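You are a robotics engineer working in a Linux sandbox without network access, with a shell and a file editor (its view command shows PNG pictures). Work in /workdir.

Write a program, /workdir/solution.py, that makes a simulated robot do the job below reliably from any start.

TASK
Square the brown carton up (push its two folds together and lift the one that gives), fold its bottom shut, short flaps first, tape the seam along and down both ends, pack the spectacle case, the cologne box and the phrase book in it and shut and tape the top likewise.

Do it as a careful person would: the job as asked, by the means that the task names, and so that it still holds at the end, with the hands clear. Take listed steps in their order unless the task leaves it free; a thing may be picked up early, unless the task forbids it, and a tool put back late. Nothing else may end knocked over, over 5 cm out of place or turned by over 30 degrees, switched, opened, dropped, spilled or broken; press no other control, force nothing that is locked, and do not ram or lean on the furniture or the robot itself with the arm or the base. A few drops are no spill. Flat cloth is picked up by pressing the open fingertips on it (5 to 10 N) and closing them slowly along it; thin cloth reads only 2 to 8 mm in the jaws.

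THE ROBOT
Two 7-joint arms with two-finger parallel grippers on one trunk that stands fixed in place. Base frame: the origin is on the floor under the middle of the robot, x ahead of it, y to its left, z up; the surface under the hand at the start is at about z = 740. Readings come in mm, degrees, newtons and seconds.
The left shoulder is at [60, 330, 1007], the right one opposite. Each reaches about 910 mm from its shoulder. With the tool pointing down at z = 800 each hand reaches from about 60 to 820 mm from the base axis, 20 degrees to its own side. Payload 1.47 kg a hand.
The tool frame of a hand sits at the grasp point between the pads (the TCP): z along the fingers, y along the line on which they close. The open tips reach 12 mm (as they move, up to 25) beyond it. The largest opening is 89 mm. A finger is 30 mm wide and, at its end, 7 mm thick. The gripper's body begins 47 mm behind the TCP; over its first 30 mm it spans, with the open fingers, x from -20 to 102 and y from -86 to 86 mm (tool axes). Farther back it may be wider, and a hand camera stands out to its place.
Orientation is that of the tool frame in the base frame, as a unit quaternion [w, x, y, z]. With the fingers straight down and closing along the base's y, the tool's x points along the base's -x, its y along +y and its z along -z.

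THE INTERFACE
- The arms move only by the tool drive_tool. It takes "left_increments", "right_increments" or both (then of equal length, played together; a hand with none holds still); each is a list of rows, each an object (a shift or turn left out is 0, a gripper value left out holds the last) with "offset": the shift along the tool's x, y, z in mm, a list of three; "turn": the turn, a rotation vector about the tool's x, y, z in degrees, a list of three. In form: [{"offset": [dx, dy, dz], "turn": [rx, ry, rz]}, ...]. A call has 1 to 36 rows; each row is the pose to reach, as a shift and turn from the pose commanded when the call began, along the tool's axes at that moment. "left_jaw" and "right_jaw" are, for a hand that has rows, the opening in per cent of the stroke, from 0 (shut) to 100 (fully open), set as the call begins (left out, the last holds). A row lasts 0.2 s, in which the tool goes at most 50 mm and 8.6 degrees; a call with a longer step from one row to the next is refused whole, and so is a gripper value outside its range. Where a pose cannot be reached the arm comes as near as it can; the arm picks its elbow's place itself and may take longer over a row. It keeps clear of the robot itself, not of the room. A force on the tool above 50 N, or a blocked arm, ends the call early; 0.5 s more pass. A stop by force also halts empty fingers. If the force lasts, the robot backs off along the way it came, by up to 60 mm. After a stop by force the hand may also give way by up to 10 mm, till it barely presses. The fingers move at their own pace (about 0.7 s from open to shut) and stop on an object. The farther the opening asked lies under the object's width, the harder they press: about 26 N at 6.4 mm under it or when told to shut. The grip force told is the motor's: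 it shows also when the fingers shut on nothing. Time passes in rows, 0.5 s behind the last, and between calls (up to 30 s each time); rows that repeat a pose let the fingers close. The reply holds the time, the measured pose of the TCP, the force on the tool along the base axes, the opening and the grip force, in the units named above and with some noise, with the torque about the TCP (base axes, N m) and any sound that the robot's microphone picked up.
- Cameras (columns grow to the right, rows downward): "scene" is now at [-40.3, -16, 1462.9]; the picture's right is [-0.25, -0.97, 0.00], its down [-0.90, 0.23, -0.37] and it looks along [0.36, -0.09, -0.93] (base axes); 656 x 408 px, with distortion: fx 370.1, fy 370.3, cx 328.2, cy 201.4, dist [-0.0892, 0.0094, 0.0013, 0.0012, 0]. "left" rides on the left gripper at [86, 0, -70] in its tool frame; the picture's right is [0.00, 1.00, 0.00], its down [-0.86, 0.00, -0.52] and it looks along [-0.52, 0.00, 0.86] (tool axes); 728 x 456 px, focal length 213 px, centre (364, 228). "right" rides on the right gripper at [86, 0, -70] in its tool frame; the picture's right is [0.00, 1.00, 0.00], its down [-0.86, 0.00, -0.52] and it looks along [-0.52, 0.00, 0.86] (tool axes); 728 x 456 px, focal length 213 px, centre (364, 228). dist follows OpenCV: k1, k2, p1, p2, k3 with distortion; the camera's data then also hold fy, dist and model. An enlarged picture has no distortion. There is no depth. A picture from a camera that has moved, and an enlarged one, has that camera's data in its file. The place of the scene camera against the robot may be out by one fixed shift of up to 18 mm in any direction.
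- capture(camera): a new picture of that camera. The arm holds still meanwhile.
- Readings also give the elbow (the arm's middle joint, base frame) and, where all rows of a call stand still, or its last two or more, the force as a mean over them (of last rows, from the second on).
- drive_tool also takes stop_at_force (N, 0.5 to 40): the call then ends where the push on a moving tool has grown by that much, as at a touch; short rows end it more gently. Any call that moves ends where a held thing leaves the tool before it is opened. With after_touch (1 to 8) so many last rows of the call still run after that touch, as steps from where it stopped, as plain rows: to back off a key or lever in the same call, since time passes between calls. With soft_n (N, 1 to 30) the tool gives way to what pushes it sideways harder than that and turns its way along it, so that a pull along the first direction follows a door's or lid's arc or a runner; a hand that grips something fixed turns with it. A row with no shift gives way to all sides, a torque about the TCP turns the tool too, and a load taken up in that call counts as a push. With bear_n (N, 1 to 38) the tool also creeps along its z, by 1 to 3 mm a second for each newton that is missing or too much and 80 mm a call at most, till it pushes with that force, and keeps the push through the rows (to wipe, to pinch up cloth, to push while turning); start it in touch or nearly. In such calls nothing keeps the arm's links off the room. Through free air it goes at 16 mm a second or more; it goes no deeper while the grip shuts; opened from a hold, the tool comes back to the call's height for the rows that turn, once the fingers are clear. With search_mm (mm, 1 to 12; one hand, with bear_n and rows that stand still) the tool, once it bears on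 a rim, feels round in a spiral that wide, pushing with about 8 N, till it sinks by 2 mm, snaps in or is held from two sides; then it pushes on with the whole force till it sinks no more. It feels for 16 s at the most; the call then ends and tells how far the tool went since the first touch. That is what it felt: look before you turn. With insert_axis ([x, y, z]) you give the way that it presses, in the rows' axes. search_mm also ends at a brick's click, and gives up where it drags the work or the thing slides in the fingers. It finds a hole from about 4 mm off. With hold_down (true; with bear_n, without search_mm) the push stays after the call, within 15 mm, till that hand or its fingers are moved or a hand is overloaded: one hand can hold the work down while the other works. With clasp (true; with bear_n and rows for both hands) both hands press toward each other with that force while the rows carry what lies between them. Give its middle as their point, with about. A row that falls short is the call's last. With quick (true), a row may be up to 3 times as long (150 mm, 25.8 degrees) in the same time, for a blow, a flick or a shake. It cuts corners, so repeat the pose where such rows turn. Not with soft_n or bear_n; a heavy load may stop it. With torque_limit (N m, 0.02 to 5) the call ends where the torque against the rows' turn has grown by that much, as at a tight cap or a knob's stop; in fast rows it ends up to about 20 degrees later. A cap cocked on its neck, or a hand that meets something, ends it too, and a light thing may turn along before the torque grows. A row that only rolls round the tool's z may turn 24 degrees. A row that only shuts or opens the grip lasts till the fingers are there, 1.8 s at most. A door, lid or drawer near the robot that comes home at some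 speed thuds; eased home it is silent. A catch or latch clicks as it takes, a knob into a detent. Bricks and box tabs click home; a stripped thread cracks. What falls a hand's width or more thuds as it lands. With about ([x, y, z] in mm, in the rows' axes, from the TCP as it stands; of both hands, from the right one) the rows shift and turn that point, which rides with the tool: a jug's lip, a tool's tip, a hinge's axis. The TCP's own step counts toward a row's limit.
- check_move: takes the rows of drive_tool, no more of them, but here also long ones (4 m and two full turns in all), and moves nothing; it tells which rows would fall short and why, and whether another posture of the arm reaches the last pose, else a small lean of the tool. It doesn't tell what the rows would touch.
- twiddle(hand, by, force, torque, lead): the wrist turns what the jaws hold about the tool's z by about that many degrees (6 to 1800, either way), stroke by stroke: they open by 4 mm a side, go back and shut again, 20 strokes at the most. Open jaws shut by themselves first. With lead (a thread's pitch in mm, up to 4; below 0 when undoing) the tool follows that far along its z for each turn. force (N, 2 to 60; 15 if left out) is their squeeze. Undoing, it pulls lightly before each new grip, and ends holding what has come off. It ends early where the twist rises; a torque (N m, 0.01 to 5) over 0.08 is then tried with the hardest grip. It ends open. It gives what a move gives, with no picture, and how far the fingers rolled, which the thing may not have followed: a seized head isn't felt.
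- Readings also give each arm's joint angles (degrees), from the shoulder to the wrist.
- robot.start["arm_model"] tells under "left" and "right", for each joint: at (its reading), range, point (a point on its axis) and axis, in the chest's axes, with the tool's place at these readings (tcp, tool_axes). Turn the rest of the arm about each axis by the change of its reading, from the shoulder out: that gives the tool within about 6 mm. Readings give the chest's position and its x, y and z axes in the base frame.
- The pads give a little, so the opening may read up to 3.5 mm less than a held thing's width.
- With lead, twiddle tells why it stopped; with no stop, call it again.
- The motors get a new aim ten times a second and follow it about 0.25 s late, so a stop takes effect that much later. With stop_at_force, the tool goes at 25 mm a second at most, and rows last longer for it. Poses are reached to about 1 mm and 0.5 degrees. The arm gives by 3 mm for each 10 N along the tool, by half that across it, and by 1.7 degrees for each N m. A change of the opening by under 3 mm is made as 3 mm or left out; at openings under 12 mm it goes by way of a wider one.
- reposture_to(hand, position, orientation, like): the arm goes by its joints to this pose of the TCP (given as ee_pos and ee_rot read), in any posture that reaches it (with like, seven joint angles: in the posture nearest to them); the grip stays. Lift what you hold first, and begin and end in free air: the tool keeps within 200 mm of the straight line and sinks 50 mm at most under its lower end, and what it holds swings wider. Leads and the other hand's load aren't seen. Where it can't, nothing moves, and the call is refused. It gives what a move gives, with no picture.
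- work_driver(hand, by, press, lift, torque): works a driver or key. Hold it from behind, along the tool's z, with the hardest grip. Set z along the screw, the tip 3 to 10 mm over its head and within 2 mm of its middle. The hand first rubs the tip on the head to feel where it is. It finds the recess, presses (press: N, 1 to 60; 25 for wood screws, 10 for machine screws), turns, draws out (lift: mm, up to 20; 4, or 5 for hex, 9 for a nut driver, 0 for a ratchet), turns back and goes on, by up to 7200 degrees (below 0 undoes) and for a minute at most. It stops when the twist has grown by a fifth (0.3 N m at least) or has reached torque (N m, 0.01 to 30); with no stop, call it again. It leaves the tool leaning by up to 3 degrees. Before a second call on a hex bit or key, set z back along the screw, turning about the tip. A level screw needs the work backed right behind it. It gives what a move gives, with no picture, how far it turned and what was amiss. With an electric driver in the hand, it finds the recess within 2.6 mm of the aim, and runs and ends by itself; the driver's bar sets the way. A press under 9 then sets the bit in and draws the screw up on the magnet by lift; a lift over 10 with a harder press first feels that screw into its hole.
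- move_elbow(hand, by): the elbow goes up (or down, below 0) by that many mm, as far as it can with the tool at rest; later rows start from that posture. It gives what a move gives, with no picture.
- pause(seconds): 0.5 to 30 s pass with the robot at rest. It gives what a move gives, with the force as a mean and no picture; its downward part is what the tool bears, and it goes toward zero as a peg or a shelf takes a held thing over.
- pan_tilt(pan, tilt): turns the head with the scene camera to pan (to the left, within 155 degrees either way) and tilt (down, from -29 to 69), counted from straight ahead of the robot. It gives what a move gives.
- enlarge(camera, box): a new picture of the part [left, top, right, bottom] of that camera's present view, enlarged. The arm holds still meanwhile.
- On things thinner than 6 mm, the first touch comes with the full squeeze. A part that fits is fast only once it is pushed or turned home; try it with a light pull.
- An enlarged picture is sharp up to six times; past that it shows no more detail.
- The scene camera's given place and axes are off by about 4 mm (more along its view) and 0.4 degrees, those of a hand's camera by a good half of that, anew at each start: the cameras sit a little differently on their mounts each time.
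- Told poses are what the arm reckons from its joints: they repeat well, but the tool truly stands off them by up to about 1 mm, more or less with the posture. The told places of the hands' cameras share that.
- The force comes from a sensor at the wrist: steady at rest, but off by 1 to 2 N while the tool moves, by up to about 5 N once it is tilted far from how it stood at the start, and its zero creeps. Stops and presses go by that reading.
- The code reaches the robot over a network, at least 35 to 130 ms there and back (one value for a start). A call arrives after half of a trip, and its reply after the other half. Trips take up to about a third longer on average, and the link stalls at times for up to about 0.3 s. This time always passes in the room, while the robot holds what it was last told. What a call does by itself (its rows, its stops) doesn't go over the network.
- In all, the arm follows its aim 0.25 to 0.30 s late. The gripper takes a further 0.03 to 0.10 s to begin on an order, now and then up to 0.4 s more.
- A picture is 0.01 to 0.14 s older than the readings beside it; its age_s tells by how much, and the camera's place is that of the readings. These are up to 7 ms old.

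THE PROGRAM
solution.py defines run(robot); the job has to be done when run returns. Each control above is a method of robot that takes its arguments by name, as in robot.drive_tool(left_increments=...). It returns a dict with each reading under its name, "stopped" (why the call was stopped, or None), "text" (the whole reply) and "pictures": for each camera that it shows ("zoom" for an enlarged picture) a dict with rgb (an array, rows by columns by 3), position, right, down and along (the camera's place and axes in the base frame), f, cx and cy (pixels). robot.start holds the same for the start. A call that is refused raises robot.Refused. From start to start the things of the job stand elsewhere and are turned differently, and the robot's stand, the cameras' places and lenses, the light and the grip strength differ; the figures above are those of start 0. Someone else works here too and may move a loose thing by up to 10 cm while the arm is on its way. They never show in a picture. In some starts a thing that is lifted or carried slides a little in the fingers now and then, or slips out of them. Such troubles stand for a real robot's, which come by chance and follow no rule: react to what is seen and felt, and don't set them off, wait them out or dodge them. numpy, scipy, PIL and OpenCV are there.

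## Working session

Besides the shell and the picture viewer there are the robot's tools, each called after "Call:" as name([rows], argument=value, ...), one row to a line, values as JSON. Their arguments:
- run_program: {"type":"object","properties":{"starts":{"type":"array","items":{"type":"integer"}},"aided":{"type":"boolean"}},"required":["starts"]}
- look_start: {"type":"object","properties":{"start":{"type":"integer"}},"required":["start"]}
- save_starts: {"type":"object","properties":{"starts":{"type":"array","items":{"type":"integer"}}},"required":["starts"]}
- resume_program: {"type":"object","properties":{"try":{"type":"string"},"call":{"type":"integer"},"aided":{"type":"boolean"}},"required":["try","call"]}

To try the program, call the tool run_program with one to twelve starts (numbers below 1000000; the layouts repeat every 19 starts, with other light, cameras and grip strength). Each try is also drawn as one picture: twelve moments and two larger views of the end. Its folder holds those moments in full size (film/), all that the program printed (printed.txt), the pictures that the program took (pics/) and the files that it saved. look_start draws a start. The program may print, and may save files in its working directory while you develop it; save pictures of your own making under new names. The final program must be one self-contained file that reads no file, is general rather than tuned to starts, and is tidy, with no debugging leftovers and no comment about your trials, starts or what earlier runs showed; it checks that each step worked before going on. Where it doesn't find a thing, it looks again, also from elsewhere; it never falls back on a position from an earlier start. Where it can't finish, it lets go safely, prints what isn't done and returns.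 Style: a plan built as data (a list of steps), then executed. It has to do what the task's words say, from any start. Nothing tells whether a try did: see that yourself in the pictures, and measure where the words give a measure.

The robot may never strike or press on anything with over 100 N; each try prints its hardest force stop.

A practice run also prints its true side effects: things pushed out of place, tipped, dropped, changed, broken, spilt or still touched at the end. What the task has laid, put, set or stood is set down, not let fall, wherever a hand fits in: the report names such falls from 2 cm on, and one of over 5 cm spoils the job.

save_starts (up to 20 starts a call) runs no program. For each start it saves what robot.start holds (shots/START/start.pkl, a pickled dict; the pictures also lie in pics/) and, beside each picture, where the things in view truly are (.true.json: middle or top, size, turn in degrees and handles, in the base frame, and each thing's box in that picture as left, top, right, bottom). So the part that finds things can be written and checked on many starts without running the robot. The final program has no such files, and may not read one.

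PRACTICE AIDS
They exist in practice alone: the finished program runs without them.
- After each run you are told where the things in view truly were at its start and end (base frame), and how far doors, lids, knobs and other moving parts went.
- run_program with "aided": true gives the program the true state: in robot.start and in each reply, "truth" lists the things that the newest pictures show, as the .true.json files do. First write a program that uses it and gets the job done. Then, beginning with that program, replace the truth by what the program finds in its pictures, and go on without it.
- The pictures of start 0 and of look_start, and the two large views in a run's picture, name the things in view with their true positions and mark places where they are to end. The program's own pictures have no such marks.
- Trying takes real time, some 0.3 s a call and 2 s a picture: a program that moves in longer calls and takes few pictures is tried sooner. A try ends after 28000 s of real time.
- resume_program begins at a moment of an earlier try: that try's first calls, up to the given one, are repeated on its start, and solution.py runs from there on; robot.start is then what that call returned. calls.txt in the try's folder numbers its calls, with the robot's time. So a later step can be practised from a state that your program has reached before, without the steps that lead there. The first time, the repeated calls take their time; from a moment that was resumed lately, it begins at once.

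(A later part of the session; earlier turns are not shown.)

```bash
cd /workdir && cat src/1_geom.py src/2_arms.py
```

```text
"""Squares up a flat carton, shuts and tapes its bottom, packs it, shuts and tapes its top.

Lengths are in mm, angles in degrees, forces in N. A thing's frame has its origin on the
table and z up; the carton's y runs along its seam to the robot's left.
"""
import math
import re
from itertools import product
from typing import Callable, NamedTuple

import cv2
import numpy as np
from scipy.optimize import minimize
from scipy.spatial.transform import Rotation

X, Y, Z = np.eye(3)
SIDE = {'left': 1, 'right': -1}
OTHER = {'left': 'right', 'right': 'left'}
TABLE = 740.0


class Trouble(Exception):
    """A step did not work out."""


def require(condition, complaint):
    if not condition:
        raise Trouble(complaint)


# ------------------------------------------------------------------ geometry

def vec(*values):
    return np.array(values, float)


def unit(v):
    return v / np.linalg.norm(v)


def cos_sin(angle):
    return math.cos(math.radians(angle)), math.sin(math.radians(angle))


def turn(axis, angle):
    return Rotation.from_rotvec(axis * angle, degrees=True).as_matrix()


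def turn_between(a, b):
    """Rotation vector from orientation a to b, in a's axes."""
    return Rotation.from_matrix(a.T @ b).as_rotvec(degrees=True)


def axes(z, x):
    """Orientation with this z axis and its x axis as near to x as it can be."""
    z = unit(z)
    x = unit(x - z * (x @ z))
    return np.column_stack([x, np.cross(z, x), z])


def sweep(first, last, step):
    return np.linspace(first, last, max(2, math.ceil(abs(last - first) / step) + 1))


class Pose(NamedTuple):
    p: np.ndarray
    R: np.ndarray

    def __matmul__(self, other):
        return Pose(self.p + self.R @ other.p, self.R @ other.R)

    def inverse(self):
        return Pose(-self.R.T @ self.p, self.R.T)

    def place(self, points):
        return self.p + points @ self.R.T

    def moved(self, offset):
        return Pose(self.p + offset, self.R)

    def at_height(self, z):
        return Pose(vec(self.p[0], self.p[1], z), self.R)

    def toward(self, other, part):
        rotation = Rotation.from_rotvec(part * turn_between(self.R, other.R), degrees=True)
        return Pose(self.p + part * (other.p - self.p), self.R @ rotation.as_matrix())

    def gap(self, other):
        """Distance and angle to another pose."""
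        return np.linalg.norm(other.p - self.p), np.linalg.norm(turn_between(self.R, other.R))

    @property
    def yaw(self):
        return math.degrees(math.atan2(self.R[1, 0], self.R[0, 0]))


def on_table(x, y, yaw=0.0):
    return Pose(vec(x, y, TABLE), turn(Z, yaw))


def block(x, y, z):
    """The corners of a box with these ranges."""
    return np.array(list(product(x, y, z)), float)


def in_turn(*moves):
    """Equally long ways from moves made one after another; a hand with no part in a move waits."""
    ways = {hand: [] for hand in moves[0]}
    for move in moves:
        count = len(next(iter(move.values())))
        for hand, way in ways.items():
            way += move.get(hand) or [way[-1]] * count
    return ways


def fill_in(ways, step, twist):
    """Splits the legs of equally long lists of poses into rows that are played together."""
    rows = [[] for _ in ways]
    for i in range(1, len(ways[0])):
        gaps = [way[i - 1].gap(way[i]) for way in ways]
        count = max(1, math.ceil(max(max(d / step, a / twist) for d, a in gaps) - 1e-6))
        for row, way in zip(rows, ways):
            row += [way[i - 1].toward(way[i], (k + 1) / count) for k in range(count)]
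    return rows


# ------------------------------------------------------------------ the arms

STROKE = 88.7
FINGER_HALF_WIDTH, FINGER_THICKNESS = 15.0, 7.0
WRIST_TO_TCP, EASY_REACH = 247.0, 625.0
TRAVEL_HEIGHT, MIDLINE, ELBOW_ROOM = TABLE + 390, -230.0, 220.0
MAST = np.linspace(vec(-90, 0, TABLE), vec(-60, 0, TABLE + 720), 12)
CAMERA = vec(90, 0, -80)
# An arm is reckoned as a chain of points from the shoulder over the TCP to the camera.
ELBOW, WRIST, GRIPPER, TCP = 4, 10, 12, 15
LINK_POINTS = np.array([np.interp(np.arange(17), [0, ELBOW, WRIST, 11, TCP, 16], knot) for knot in np.eye(6)]).T


def tip_reach(opening):
    """How far the fingertips stand out beyond the TCP."""
    return float(np.interp(opening, [0, 20, 44.5, 55, 64, STROKE], [24.5, 25.2, 23.7, 22.3, 20.6, 12.3]))


def fingertips(point, R, opening, x=0.0, y=0.0):
    """Tool pose that has the spot (x, y) of the fingertips' plane at a point."""
    return Pose(point - R @ vec(x, y, tip_reach(opening)), R)


def fault(margin, comfortable):
    """Nothing for a comfortable margin, one for no margin, and steeply more beyond."""
    return np.maximum(1 - margin / comfortable, 0) ** 4


class Postures(NamedTuple):
    """Postures in which an arm can begin a way."""
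    faults: np.ndarray
    joints: np.ndarray
    links: np.ndarray    # by posture, moment and point of the chain


class Arm:
    """Kinematics of one arm, to choose a posture that lasts through a whole way."""

    def __init__(self, start, hand):
        model, chest = start['arm_model'][hand], np.array(start['chest axes'])
        self.side = SIDE[hand]
        self.at, self.limits = np.array(model['at']), np.array(model['range'])
        self.points = start['chest position'] + np.array(model['point']) @ chest
        self.axes = np.array([unit(a) for a in np.array(model['axis']) @ chest])
        self.tool = Pose(start['chest position'] + np.array(model['tcp']) @ chest,
                         (np.array(model['tool_axes']) @ chest).T)
        self.seeds = np.random.default_rng(0).uniform(
            [-120, -50, -120, 70, -90, -20, -160], [120, 50, 120, 160, 90, 110, 160], (120, 7))

    def in_reach(self, pose):
        """The pose, drawn toward the shoulder as far as the arm's length asks."""
        out = pose.place(-WRIST_TO_TCP * Z) - self.points[1]
        reach = EASY_REACH + 50 * np.linalg.norm(np.cross(unit(out), pose.R[:, 2])) ** 2
        excess = np.linalg.norm(out[:2]) - math.sqrt(reach ** 2 - out[2] ** 2)
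        return pose.moved(-max(excess, 0) * unit(out * (X + Y)))

    def forward(self, joints):
        """TCP, tool axes, joint points and joint axes for rows of joint angles."""
        R, t = np.tile(np.eye(3), (len(joints), 1, 1)), np.zeros((len(joints), 3))
        points, directions = [], []
        for point, axis, angle in zip(self.points, self.axes, np.radians(joints - self.at).T):
            points.append(R @ point + t)
            directions.append(R @ axis)
            R = R @ Rotation.from_rotvec(angle[:, None] * axis).as_matrix()
            t = points[-1] - R @ point
        return R @ self.tool.p + t, R @ self.tool.R, np.stack(points, 1), np.stack(directions, 1)

    def solve(self, joints, pose, rounds):
        """Least joint motion toward a pose; also gives what is still missing."""
        for _ in range(rounds):
            p, R, points, directions = self.forward(joints)
            error = np.hstack([pose.p - p, 300 * Rotation.from_matrix(pose.R @ R.swapaxes(1, 2)).as_rotvec()])
            jacobian = np.concatenate([np.cross(directions, p[:, None] - points), 300 * directions], 2)
            gram = jacobian.swapaxes(1, 2) @ jacobian + 100 * np.eye(6)
            change = np.degrees(jacobian @ np.linalg.solve(gram, error[..., None]))[..., 0]
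            change *= np.minimum(1, 20 / (np.abs(change).max(1, keepdims=True) + 1e-9))
            joints = np.clip(joints + change, *self.limits.T)
        return joints, np.linalg.norm(error, axis=1)

    def skeleton(self, joints):
        """The chain of points for rows of joint angles."""
        p, R, points, _ = self.forward(joints)
        knots = np.stack([*points.swapaxes(0, 1)[1:6:2], p - WRIST_TO_TCP * R[:, :, 2], p, p + R @ CAMERA], 1)
        return np.einsum('ij,njk->nik', LINK_POINTS, knots)

    @staticmethod
    def crowding(links, room):
        """How badly the links come near the furniture, the arm's own column and the mast."""
        arm = links[:, :, ELBOW:GRIPPER + 2]
        beside_column = links[:, :, WRIST] - links[:, :, 0]
        beside_column[..., 2] = np.maximum(beside_column[..., 2], 0)
        return (fault((arm[..., 2] - 50 - room.height(arm)).min((1, 2)), 60)
                + fault(np.linalg.norm(beside_column, axis=2).min(1) - 140, 60)
                + fault(np.linalg.norm(arm[..., None, :] - MAST, axis=4).min((1, 2, 3)) - 95, 60))

    def postures(self, rows, present, room, settled):
        """Plays the rows from many postures, or from the present one alone, and keeps the best."""
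        first = present[None]
        if not settled:
            first, missing = self.solve(np.vstack([first, self.seeds]), rows[0], 40)
            first = first[missing <= max(2, missing.min())]
        joints, links, to_limit, short = first, [], [], []
        for pose in rows:
            joints, missing = self.solve(joints, pose, 4)
            links.append(self.skeleton(joints))
            to_limit.append(np.minimum(joints - self.limits[:, 0], self.limits[:, 1] - joints).min(1))
            short.append(missing)
        links = np.stack(links, 1)
        faults = (fault(np.min(to_limit, 0) - 4, 30) + np.max(short, 0) / 2 + self.crowding(links, room)
                  + (first[:, 2] / 200) ** 2 + np.abs(first - present).sum(1) / 2000)
        best = np.argsort(faults)[:30]
        return Postures(faults[best], first[best], links[best].astype(np.float32))


class Load(NamedTuple):
    name: str
    opening: float


class Hands:
    """Moves both hands through poses given in the base frame."""

    def __init__(self, robot):
        self.robot, self.reply = robot, robot.start
        self.arms = {hand: Arm(robot.start, hand) for hand in SIDE}
        self.aim = {hand: self.pose(hand) for hand in SIDE}
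        self.zero = {hand: np.zeros(3) for hand in SIDE}
        self.holding, self.heard = {}, []

    def call(self, name, **arguments):
        try:
            reply = getattr(self.robot, name)(**arguments)
        except self.robot.Refused as refusal:
            raise Trouble(f'{name} was refused: {refusal}') from refusal
        if 'left_ee_pos' in reply:
            self.reply = reply
        for sounds in re.findall(r'heard:(.*)', reply['text']):
            self.heard += re.findall(r'[a-z]+', sounds)
        return reply

    def pose(self, hand):
        w, x, y, z = self.reply[hand + '_ee_rot']
        return Pose(np.array(self.reply[hand + '_ee_pos']), Rotation.from_quat([x, y, z, w]).as_matrix())

    def joints(self, hand):
        return np.array(self.reply[hand + '_joint angles'])

    def opening(self, hand):
        return self.reply[hand + '_width']

    def force(self, hand):
        return np.array(self.reply[hand + '_contact_force']) - self.zero[hand]

    def wait(self, seconds):
        self.call('pause', seconds=seconds)

    def tare(self, *hands):
        self.wait(0.5)
        for hand in hands:
            self.zero[hand] = self.zero[hand] + self.force(hand)

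    def increments(self, rows):
        return {hand + '_increments': [{'offset': (self.aim[hand].inverse() @ pose).p.tolist(),
                                        'turn': turn_between(self.aim[hand].R, pose.R).tolist()} for pose in poses]
                for hand, poses in rows.items()}

    def play(self, rows, openings=None, **options):
        """Plays equally long lists of poses; tells whether a touch ended them."""
        count = len(next(iter(rows.values())))
        jaws = {hand + '_jaw': min(100.0, 100 * width / STROKE) for hand, width in (openings or {}).items()}
        for first in range(0, count, 36):
            increments = self.increments({hand: poses[first:first + 36] for hand, poses in rows.items()})
            reply = self.call('drive_tool', **increments, **(jaws if first == 0 else {}), **options)
            stop = reply['stopped'] or ('a pose is out of reach' if 'out of reach' in reply['text'] else None)
            wanted = {hand: rows.get(hand, [self.aim[hand]] * count) for hand in SIDE}
            self.aim = {hand: self.pose(hand) if stop else wanted[hand][:first + 36][-1] for hand in SIDE}
            self.check_loads()
            if stop and 'changed' in stop:
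                return True
            if stop:
                # Open fingers that come off the flaps are reported like a lost load.
                where = re.search(r'stopped in row (\d+) .*the held thing left', reply['text'])
                require(where, stop)
                row = min(first + int(where[1]), count) - 1
                return self.move({hand: poses[row:] for hand, poses in wanted.items()}, 45, 8, **options)
        return False

    def grip(self, hand, name, width, opening):
        self.set_jaws({hand: opening})
        require(abs(self.opening(hand) - width) < 4.5, f'the {name} is not in the fingers')
        self.holding[hand] = Load(name, self.opening(hand))

    def let_go(self, hand, opening):
        del self.holding[hand]
        self.set_jaws({hand: opening})

    def check_loads(self):
        for hand, load in self.holding.items():
            if self.opening(hand) < load.opening - 3.5:
                del self.holding[hand]
                raise Trouble(f'the {load.name} slipped out of the fingers')

    def ease_off(self):
        """Gives way to whatever the hands bear on."""
        for _ in range(4):
            pushes = {hand: self.force(hand) for hand in SIDE if np.linalg.norm(self.force(hand)) > 6}
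            if pushes:
                self.shift({hand: 8 * unit(push) for hand, push in pushes.items()}, 4)

    def move(self, ways, step=35, twist=7, openings=None, **options):
        """Takes each hand through its pose or list of poses."""
        ways = {hand: [self.aim[hand]] + ([way] if isinstance(way, Pose) else list(way))
                for hand, way in ways.items()}
        return self.play(dict(zip(ways, fill_in(list(ways.values()), step, twist))), openings, **options)

    def shift(self, offsets, step=35, **options):
        return self.move({hand: self.aim[hand].moved(offset) for hand, offset in offsets.items()}, step, **options)

    def set_jaws(self, openings):
        self.play({hand: [self.aim[hand]] for hand in openings}, openings)

    def press(self, directions, newtons, stiffness, reach=25):
        """Feeds each hand along its direction till it pushes with that force."""
        fed = dict.fromkeys(directions, 0.0)
        for _ in range(14):
            lack = {hand: newtons + self.force(hand) @ way for hand, way in directions.items()}
            if max(map(abs, lack.values())) < 0.7 + 0.1 * newtons:
                return
            feed = {hand: float(np.clip(lack[hand] / stiffness, -6, 6)) for hand in directions}
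            fed = {hand: fed[hand] + feed[hand] for hand in directions}
            require(max(fed.values()) < reach, 'nothing pushes back where the carton should be')
            self.play({hand: [self.aim[hand].moved(feed[hand] * way * part) for part in (0.5, 1, 1, 1)]
                       for hand, way in directions.items()})
        raise Trouble('the push does not settle')

    def aloft(self, hand, pose):
        """The pose at a height where neither the hand nor its load can swing into anything, and that on its own side."""
        over = pose.at_height(TRAVEL_HEIGHT + (80 if hand in self.holding else 0))
        intrusion = max(0, ELBOW_ROOM - SIDE[hand] * (pose.p[1] - MIDLINE))
        return [self.arms[hand].in_reach(over.moved(aside * SIDE[hand] * Y)) for aside in (0, intrusion)]

    def withdraw(self):
        """Takes both hands straight up and then apart."""
        ways = {hand: self.aloft(hand, self.aim[hand]) for hand in SIDE}
        ways = {hand: way for hand, way in ways.items() if self.aim[hand].gap(way[-1])[0] > 2}
        if ways:
            self.move(ways, 45)

    def rows_from_aloft(self, ways):
        ways = {hand: self.aloft(hand, way[0])[::-1] + way for hand, way in ways.items()}
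        return {hand: way[:1] + rows for (hand, way), rows in zip(ways.items(), fill_in(list(ways.values()), 60, 15))}

    def fault_of(self, hand, way, room):
        """How badly a way suits an arm that has the room to itself."""
        return self.arms[hand].postures(self.rows_from_aloft({hand: way})[hand], self.joints(hand), room, False).faults[0]

    def rank_postures(self, hand, rows, room, settled):
        """An arm's postures for rows that are played beside the other arm's, and their faults."""
        own, other = (self.arms[side].postures(rows.get(side, [self.aim[side]]), self.joints(side), room, fixed)
                      for side, fixed in ((hand, False), (OTHER[hand], OTHER[hand] in settled)))
        faults = own.faults.copy()
        for i, links in enumerate(own.links):
            gaps = np.linalg.norm(links[:, 2:, None] - other.links[:, :, None, 2:], axis=4)
            gaps[:, :, GRIPPER - 1:, GRIPPER - 1:] = np.inf
            faults[i] += np.min(fault(gaps.min((1, 2, 3)) - 95, 70) + other.faults - other.faults.min())
        return own.joints, faults

    def reposture(self, hand, pose, joints):
        """Tells whether the arm got to the pose, if not in that posture then in its present one."""
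        x, y, z, w = Rotation.from_matrix(pose.R).as_quat().tolist()
        try:
            reply = self.call('reposture_to', hand=hand, position=pose.p.tolist(), orientation=[w, x, y, z],
                              like=joints.tolist())
        except Trouble:
            if self.falling_short({hand: [pose]}):
                return False
            self.move({hand: pose}, 45)
            return True
        self.aim[hand] = self.pose(hand) if reply['stopped'] else pose
        self.check_loads()
        require(not reply['stopped'], reply['stopped'])
        return True

    def falling_short(self, rows):
        """The hands that could not play their rows to the end."""
        picks = np.unique(np.linspace(0, len(next(iter(rows.values()))) - 1, 36).round().astype(int))
        verdict = self.call('check_move', **self.increments({hand: [rows[hand][i] for i in picks] for hand in rows}))['text']
        return [hand for hand in rows if f'{hand} hand would fall short' in verdict]

    def begin(self, ways, room):
        """Brings hands high over the first poses of their ways, in postures that last all along."""
        self.withdraw()
        rows, tried = self.rows_from_aloft(ways), {hand: [] for hand in ways}
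        unfit = list(ways)
        for _ in range(5):
            for hand in unfit.copy():
                joints, faults = self.rank_postures(hand, rows, room, SIDE.keys() - set(unfit))
                faults += sum(0.5 * (np.abs(joints - earlier).max(1) < 25) for earlier in tried[hand])
                tried[hand].append(joints[faults.argmin()])
                if self.reposture(hand, rows[hand][0], tried[hand][-1]):
                    unfit.remove(hand)
            unfit = unfit or self.falling_short(rows)
            if not unfit:
                self.move({hand: self.aloft(hand, way[0])[0] for hand, way in ways.items()}, 45)
                return
        raise Trouble(f'the {unfit[0]} arm has no posture for it')

    def outlines(self):
        """Convex bodies that enclose both arms."""
        bodies = []
        for hand, arm in self.arms.items():
            half = self.opening(hand) / 2
            parts = [block((-45, 31), (-56, 56), (-68, -46)), block((65, 110), (-20, 20), (-105, -60))]
            parts += [part * vec(1, side, 1) for side in (1, -1) for part in (
                block((-17, 17), (half - 2, half + 14), (-22, tip_reach(2 * half) + 2)),
                block((-16, 16), (half, half + 45), (-55, -30)))]
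            bodies += [self.pose(hand).place(part) for part in parts]
            bodies += [point + 52 * block(*[(-1, 1)] * 3) for point in arm.skeleton(self.joints(hand)[None])[0, :TCP - 1]]
        return bodies
```

```bash
cd /workdir && cat src/3_shapes.py src/4_eyes.py src/5_poses.py
```

```text
# ------------------------------------------------------------------ the things

HALF_LENGTH, HALF_WIDTH, HALF_BOARD = 107.0, 72.0, 1.75
SHORT_HINGE, SHORT_FLAP, LONG_HINGE, LONG_FLAP = 44.0, 66.0, 48.0, 70.0
LONG_PANEL, SHORT_PANEL = 210.0, 140.0
# Height of the walls' middle in each attitude, and of the floor inside.
LYING, BOTTOM_UP, TOP_UP, FLOOR = 73.0, 119.0, 50.0, 8.0
ROLLER = 12.0


class Item(NamedTuple):
    colour: str
    size: tuple      # length, width, height
    coloured: float  # how far its colour reaches down its sides
    depth: float     # how far the fingertips reach down its sides
    seat: tuple      # its place along the carton and its height there
    hand_at: float   # the hand's place along the carton, where its camera clears the flaps


ITEMS = {
    'spectacle case': Item('red', (150, 54, 34), 30, 13, (0, FLOOR), 22),
    'cologne box': Item('blue', (100, 56, 36), 34, 24, (48, FLOOR + 34), 30),
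    'phrase book': Item('green', (84, 58, 26), 2, 19, (-53, FLOOR + 34), -34),
}


def carton_faces(roll, corner=87.0, bottom=(90, 90), top=(0, 0)):
    """Walls and flaps, rolled from bottom up; a pair gives how far the short and the long flaps are folded."""
    c, s = cos_sin(corner)
    long = (LONG_PANEL / 2 + 3.7 * s) * Y
    short = (SHORT_PANEL / 2 + 3.7 * s) * vec(s, -c, 0)
    faces = []
    for side in (1, -1):
        for kind, (middle, half, hinge, flap) in enumerate([(long, short, SHORT_HINGE, SHORT_FLAP),
                                                            (short, long, LONG_HINGE, LONG_FLAP)]):
            edge = side * middle + np.outer([1, -1], half)
            inward = -side * unit(middle - half * (middle @ half) / (half @ half))
            faces.append([edge + hinge * Z, edge - hinge * Z])
            for up, angles in ((Z, bottom), (-Z, top)):
                c, s = cos_sin(angles[kind])
                root = edge + np.outer([-4, 4], unit(half)) + (hinge + HALF_BOARD * abs(s)) * up
                faces.append([root, root + (flap + HALF_BOARD * s) * (c * up + s * inward)])
    faces = np.reshape(faces, (-1, 4, 3)) @ turn(Y, roll).T
    return faces + (4 * cos_sin(corner)[0] ** 2 - faces[..., 2].min()) * Z


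def gun_disc(radius, heights):
    return np.array([vec(-103.3 + radius * c, 58.7 + radius * s, z)
                     for c, s in map(cos_sin, range(0, 360, 15)) for z in heights])


# The gun's frame lies under its roller, x pointing away from the handle.
GUN_HUB, GUN_HANDLE = gun_disc(37, [54]), block((-294, -168), (23.8, 43.8), (15, 44))
GUN_OUTLINE = [np.vstack([gun_disc(54, [0, 56]), block((-14, 14), (-14, 28), (0, 58))]), GUN_HANDLE]


class Shape(NamedTuple):
    colour: str
    parts: Callable        # its convex parts, given how far its springy crease is off the usual angle
    yaws: range = range(-30, 31, 15)


def item_shape(item):
    length, width, height = item.size
    box = block((-length / 2, length / 2), (-width / 2, width / 2), (height - item.coloured, height))
    return Shape(item.colour, lambda bend: [box], range(0, 180, 30))


SHAPES = {
    'flat': Shape('card', lambda bend: carton_faces(-90, 2, (0, 0))),
    'tube': Shape('card', lambda bend: carton_faces(-90, 74 + bend, (0, 0))),
    'upended': Shape('card', lambda bend: carton_faces(0, bottom=(0, 0))),
    'bottom folded': Shape('card', lambda bend: carton_faces(0, bottom=(95, 52 + bend))),
    'bottom taped': Shape('card', lambda bend: carton_faces(0)),
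    'on its side': Shape('card', lambda bend: carton_faces(90)),
    'open': Shape('card', lambda bend: carton_faces(180)),
    'flared': Shape('card', lambda bend: carton_faces(180, top=(0, bend - 43))),
    'top folded': Shape('card', lambda bend: carton_faces(180, top=(88, 52 + bend))),
    'top taped': Shape('card', lambda bend: carton_faces(180, top=(90, 90))),
    'tape gun': Shape('red', lambda bend: [GUN_HUB, GUN_HANDLE], range(0, 360, 20)),
    **{name: item_shape(item) for name, item in ITEMS.items()},
}


def outline(name, pose):
    """The convex parts of a whole thing, in the base frame."""
    return [pose.place(part) for part in (GUN_OUTLINE if name == 'tape gun' else SHAPES[name].parts(0))]


class Room(NamedTuple):
    """The table's edges, and the foot and left end of what leans behind the things; a shelf may stand at the left."""
    front: float
    left: float
    back: float
    back_left: float

    def height(self, points):
        x, y = points[..., 0], points[..., 1]
        behind = np.clip(1.7 * (x - self.back) * (y < self.back_left), 60, 275)
        return TABLE + np.where((x > self.front + 330) & (y > self.left - 35), 340, behind)


# ------------------------------------------------------------------ seeing

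# Colours as log(R / G) and log(G / B), counted from the table's; glossy things look paler under a sheen.
COLOURS = {'grey': [(0, 0)], 'card': [(0.24, 0.38)], 'tape': [(0.5, 0.85)], 'red': [(0.8, 0.02), (0.45, -0.04)],
           'blue': [(-0.33, -0.42), (-0.15, -0.21)], 'green': [(-0.38, 0.3), (-0.22, 0.16)]}
HEAD_POSES = [(-22, 56), (-22, 68), (0, 54), (-45, 54)]
GOOD_FIT = 0.3


class View:
    """A picture, free of distortion, with each pixel's distance from the known colours."""

    def __init__(self, picture, hidden):
        rgb, f = np.asarray(picture['rgb'], np.uint8), picture['f']
        self.camera = Pose(np.array(picture['position']), np.column_stack([picture[k] for k in ('right', 'down', 'along')]))
        self.f, self.centre = f, vec(picture['cx'], picture['cy'])
        if picture.get('dist') is not None:
            self.f = 0.92 * f
            given, ideal = (np.array([[fx, 0, self.centre[0]], [0, fy, self.centre[1]], Z])
                            for fx, fy in ((f, picture.get('fy', f)), (self.f, self.f)))
            rgb = cv2.undistort(rgb, given, np.array(picture['dist'], float), None, ideal)
        rgb = cv2.GaussianBlur(rgb.astype(np.float32), (0, 0), 0.7)
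        self.light = rgb.max(2)
        self.trust = np.clip((self.light - 16) / 16, 0, 1)
        self.trust[self.mask([body for body in hidden if self.depth(body).min() > 15]) > 0] = 0
        tint = -np.diff(np.log(rgb + 4), axis=2)
        bright = tint[self.light * self.trust > 50]
        if len(bright) > 500:
            plain = np.linalg.norm(bright - np.percentile(bright, 25, 0), axis=1) < 0.15
            tint -= np.median(bright[plain] if plain.any() else bright, 0)
        self.distance = {name: np.min([cv2.magnitude(tint[..., 0] - a, tint[..., 1] - b) for a, b in shades], 0)
                         for name, shades in COLOURS.items()}

    def depth(self, points):
        return (points - self.camera.p) @ self.camera.R[:, 2]

    def project(self, points):
        local = (points - self.camera.p) @ self.camera.R
        return self.centre + self.f * local[..., :2] / np.maximum(local[..., 2:], 10)

    def on_level(self, pixels, z):
        rays = np.column_stack([(pixels - self.centre) / self.f, np.ones(len(pixels))]) @ self.camera.R.T
        return self.camera.p + rays * (z - self.camera.p[2]) / np.minimum(rays[:, 2:], -1e-3)

    def sample(self, image, points):
        """Values of an image at a grid of points in the base frame; nothing where they are out of view."""
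        return cv2.remap(image, self.project(points).astype(np.float32), None, cv2.INTER_LINEAR)

    def mask(self, bodies):
        mask = np.zeros(self.light.shape, np.uint8)
        for body in bodies:
            cv2.fillConvexPoly(mask, cv2.convexHull(np.int32(16 * self.project(body))), 1, shift=4)
        return mask

    def evidence(self, colour):
        """1 where a pixel has the colour, -1 where it has another, 0 where it says nothing."""
        other = np.min([distance for name, distance in self.distance.items() if name != colour], 0)
        evidence = np.clip((other - self.distance[colour]) / 0.2, -1, 1) * self.trust
        if colour == 'card':
            # Tape and packed things lie within the carton's outline.
            evidence[(evidence < 0) & (other < self.distance['grey'])] = 0
        return evidence


class Sighting(NamedTuple):
    pose: Pose
    bend: float
    misfit: float    # the share of the shape and its surroundings that looks otherwise


def find(name, views, guess, reach):
    """Lays a shape over the patches of its colour, within reach of a guess."""
    shape = SHAPES[name]
    sharp = [view.evidence(shape.colour) for view in views]
    soft = [cv2.GaussianBlur(evidence, (0, 0), 2) for evidence in sharp]
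    middle = np.mean([part.mean(0) for part in shape.parts(0)][:None if shape.colour == 'card' else 1], 0)

    def pose_of(x, y, yaw, bend):
        return on_table(x, y, yaw) @ Pose(-middle * (X + Y), np.eye(3))

    def masks(state):
        pose = pose_of(*state)
        bodies = [pose.place(part) for part in shape.parts(state[3])]
        return [view.mask(bodies) for view in views]

    def cost(state):
        return 0.02 * state[3] ** 2 - sum(cv2.mean(evidence, mask)[0] * cv2.countNonZero(mask)
                                          for evidence, mask in zip(soft, masks(state)))

    def settle(state, size):
        simplex = np.vstack([state, state + size * np.diag([1, 1, 0.6, 1])])
        return minimize(cost, state, method='Nelder-Mead',
                        options={'initial_simplex': simplex, 'xatol': size / 25, 'fatol': np.inf, 'maxfev': 250}).x

    def misfit(state):
        agrees = differs = area = 0
        for evidence, mask in zip(sharp, masks(state)):
            core, near, far = (operation(mask, np.ones((size, size), np.uint8)) > 0
                               for operation, size in ((cv2.erode, 3), (cv2.dilate, 5), (cv2.dilate, 15)))
            agrees += np.maximum(evidence[core], 0).sum()
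            differs += np.maximum(-evidence[core], 0).sum() + np.maximum(evidence[far & ~near], 0).sum()
            area += core.sum()
        if agrees < max(100, 0.2 * area) or np.linalg.norm(state[:2] - expected[:2]) > reach:
            return 1.0
        return (differs + 0.02 * area) / (agrees + differs)

    def seeds(places):
        return [min((vec(*place[:2], guess.yaw + yaw, 0) for yaw in shape.yaws), key=cost) for place in places]

    expected = guess.place(middle)
    starts = sorted(seeds(expected + block((0, -60, 60), (0, -60, 60), [0])), key=cost)[:3]
    for view, evidence in zip(views, soft):
        _, _, stats, centres = cv2.connectedComponentsWithStats(np.uint8(evidence > 0.3))
        largest = [i for i in 1 + np.argsort(-stats[1:, cv2.CC_STAT_AREA])[:6] if stats[i, cv2.CC_STAT_AREA] > 60]
        starts += seeds(p for p in view.on_level(centres[largest], expected[2]) if np.linalg.norm(p - expected) < reach)
    state = settle(settle(min((settle(start, 16) for start in starts), key=misfit), 6), 2)
    if name in ITEMS:
        state[2] = guess.yaw + (state[2] - guess.yaw + 90) % 180 - 90
    return Sighting(pose_of(*state), state[3], misfit(state))


def find_room(view, flat, things):
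    """The table's front and left edges, and the foot of whatever stands behind the things."""
    bodies = [part for name, pose in {**things, 'flat': flat}.items() for part in outline(name, pose)]
    rightmost, leftmost = np.percentile(np.vstack(bodies)[:, 1], (0, 100))
    bare = np.uint8(view.trust > 0) & ~cv2.dilate(view.mask(bodies), np.ones((9, 9), np.uint8))

    def grid(xs, ys):
        return np.stack(np.broadcast_arrays(xs[:, None], ys, TABLE), 2)

    def edge(places, points):
        """Going outward, the first steep fall in brightness."""
        light = np.ma.array(view.sample(view.light, points), mask=view.sample(bare, points) == 0)
        fall = np.ma.median(light[:-2] - light[2:], 1).filled(0)
        return places[1 + np.argmax(fall >= 0.6 * fall.max())]

    xs = np.arange(flat.p[0], 120, -3)
    front = edge(xs, grid(xs, np.arange(rightmost, leftmost, 10)))
    ys = leftmost - 30 + np.arange(0, 300, 3)
    left = edge(ys, grid(front + np.arange(20, 330, 10), ys).swapaxes(0, 1))
    beyond = grid(np.arange(flat.p[0] + 190, 1000, 3), np.arange(-650, left - 30, 3))
    printed = cv2.erode(view.sample(bare & (view.evidence('card') > 0.5), beyond), np.ones((3, 3), np.uint8))
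    if not printed.any():
        return Room(front, left, flat.p[0] + 120, left)
    return Room(front, left, beyond[printed > 0][:, 0].min() - 70, beyond[printed > 0][:, 1].max() + 90)


class Eyes:
    def __init__(self, hands):
        self.hands = hands

    def look(self, cameras):
        pictures = [self.hands.call('capture', camera=camera)['pictures'][camera] for camera in cameras]
        hidden = self.hands.outlines()
        if any(load.name == 'tape gun' for load in self.hands.holding.values()):
            hidden += outline('tape gun', self.hands.pose('right') @ GRIP_IN_GUN.inverse())
        return [View(picture, hidden) for picture in pictures]

    def spot(self, name, guess, cameras):
        """The exact pose from the hands' cameras, or None."""
        sighting = find(name, self.look(cameras), guess, 140)
        return sighting.pose if sighting.misfit < GOOD_FIT else None

    def search(self, guesses, reach):
        """Rough poses from the head, which is turned till each thing has been seen; also the first view."""
        found, views = {}, []
        for pan, tilt in HEAD_POSES:
            self.hands.call('pan_tilt', pan=pan, tilt=tilt)
            views += self.look(['scene'])
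            for name in guesses.keys() - found.keys():
                sighting = find(name, views[-1:], guesses[name], reach)
                if sighting.misfit < GOOD_FIT:
                    found[name] = sighting.pose
            if len(found) == len(guesses):
                return found, views[0]
        raise Trouble('not seen: ' + ', '.join(guesses.keys() - found.keys()))

# ------------------------------------------------------------------ hand poses in the carton's frame

DOWN = axes(-Z, X)
FOLD_OPENING, CLASP_OPENING = 44.5, 44.5


def from_end(hand, elevation):
    """Pointing at the carton from the hand's own end, the camera on top."""
    c, s = cos_sin(elevation)
    return axes(-(c * SIDE[hand] * Y + s * Z), Z)


def leaning(hand, lean):
    """Pointing down and a little inward, the camera on the outside."""
    return turn(X, -SIDE[hand] * lean) @ axes(-Z, SIDE[hand] * Y)


ASLANT = turn(Z, 42) @ from_end('left', 32)


def on_folds(hand, long_slope, short_slope, gap=0.0):
    """Fingers' edges on a fold of the flat carton, whose lower panels rise at these slopes."""
    side, panel, slope, other = ((1, LONG_PANEL, long_slope, short_slope) if hand == 'left' else
                                 (-1, SHORT_PANEL, short_slope, long_slope))
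    c, s = cos_sin(slope)
    bulge = 2.4 * cos_sin((long_slope + short_slope) / 2)[1] + gap
    fold = vec(0, (SHORT_PANEL - LONG_PANEL) / 2 + side * (panel * c + bulge), 4 + panel * s)
    R = leaning(hand, max(0, other - 60))
    return fingertips(fold + min(11, fold[2] - 2) * R[:, 2], R, FOLD_OPENING, -FINGER_HALF_WIDTH)


def on_end_wall(hand, height, roll, gap=0.0):
    """Fingertips on an end wall, rolled about the carton's long axis."""
    rolled = turn(Y, roll)
    point = height * Z + rolled @ vec(0, SIDE[hand] * (HALF_LENGTH + HALF_BOARD + gap), 20)
    return fingertips(point, rolled @ from_end(hand, 50), CLASP_OPENING, FINGER_HALF_WIDTH)


def on_flap(hinge, way, angle, radius, R, opening=0.0):
    """A fingertip behind a flap that is tilted by an angle toward a way."""
    c, s = cos_sin(angle)
    normal = s * Z - c * way
    thickness = FINGER_THICKNESS / 2 if opening else FINGER_THICKNESS
    stand_off = HALF_BOARD + FINGER_HALF_WIDTH * abs(normal @ R[:, 0]) + thickness * abs(normal @ R[:, 1])
    return fingertips(hinge + radius * (c * Z + s * way) + stand_off * normal, R, opening)


def on_short_bottom_flap(hand, angle):
    way = -SIDE[hand] * Y
    return on_flap((BOTTOM_UP + SHORT_HINGE) * Z - HALF_LENGTH * way, way, angle, 45, leaning(hand, 17))


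def on_long_bottom_flap(hand, angle):
    """The left hand folds the near flap, the right the far one."""
    way = SIDE[hand] * X
    return on_flap(vec(0, -5 * SIDE[hand], BOTTOM_UP + LONG_HINGE) - HALF_WIDTH * way, way, angle, 52, leaning(hand, 35))


def on_short_top_flap(hand, angle):
    """The right hand is open, so that its second finger comes down on the left flap."""
    hinge = vec(0, SIDE[hand] * HALF_LENGTH, TOP_UP + SHORT_HINGE)
    if hand == 'left':
        return on_flap(hinge - 15 * X, -Y, angle, 42, from_end(hand, 35))
    spread = (STROKE + FINGER_THICKNESS) / 2
    radius = np.interp(angle, [55, 78], [45, HALF_LENGTH - spread])
    return on_flap(hinge + 33 * X, Y, angle, radius, DOWN, STROKE).moved(spread * Y)


def on_long_top_flap(hand, angle):
    """As at the bottom; while it still leans outward, the flap is pushed by its edge."""
    R, along = (turn(Z, 45) @ leaning(hand, 40), 20) if hand == 'left' else (from_end(hand, 45), -30)
    way = SIDE[hand] * X
    pose = on_flap(vec(0, along, TOP_UP + LONG_HINGE) - HALF_WIDTH * way, way, max(angle, 0), 52, R)
    c, s = cos_sin(min(angle, 0))
    return pose.moved(LONG_FLAP * (s * way + (c - 1) * Z))


def inside_long_flap(hand, angle):
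    way = -SIDE[hand] * X
    return on_flap(vec(0, 12 * SIDE[hand], TOP_UP + LONG_HINGE) + HALF_WIDTH * way, way, angle, 55, from_end(hand, 55))


def astride_seam(top, along):
    return fingertips(vec(0, along, top), ASLANT, STROKE, -FINGER_HALF_WIDTH)


ROLLER_IN_GUN = Pose(28.5 * Z, np.eye(3))
GRIP_IN_GUN = Pose(vec(-197, 33.8, 31.5), axes(X - Z, X + Z))
GRIP_AT_ROLLER = ROLLER_IN_GUN.inverse() @ GRIP_IN_GUN


def carrying_gun(along, height):
    """The gun half way between lying and taping."""
    return Pose(vec(130, along, height), turn(Y, 45)) @ GRIP_AT_ROLLER


def taping(along, height, lean, push=np.zeros(3)):
    """Tool pose that has the roller at a place over the seam, and bears on it with a push."""
    c, s = cos_sin(lean)
    tool = Pose(vec(0, along, height), axes(X, s * Y - c * Z)) @ GRIP_AT_ROLLER
    lever = (vec(0, along, height) - tool.p) / 1000
    give = 0.2 * push + 1000 * np.cross(math.radians(1.7) * np.cross(lever, push), lever)
    return tool.moved(give)
```

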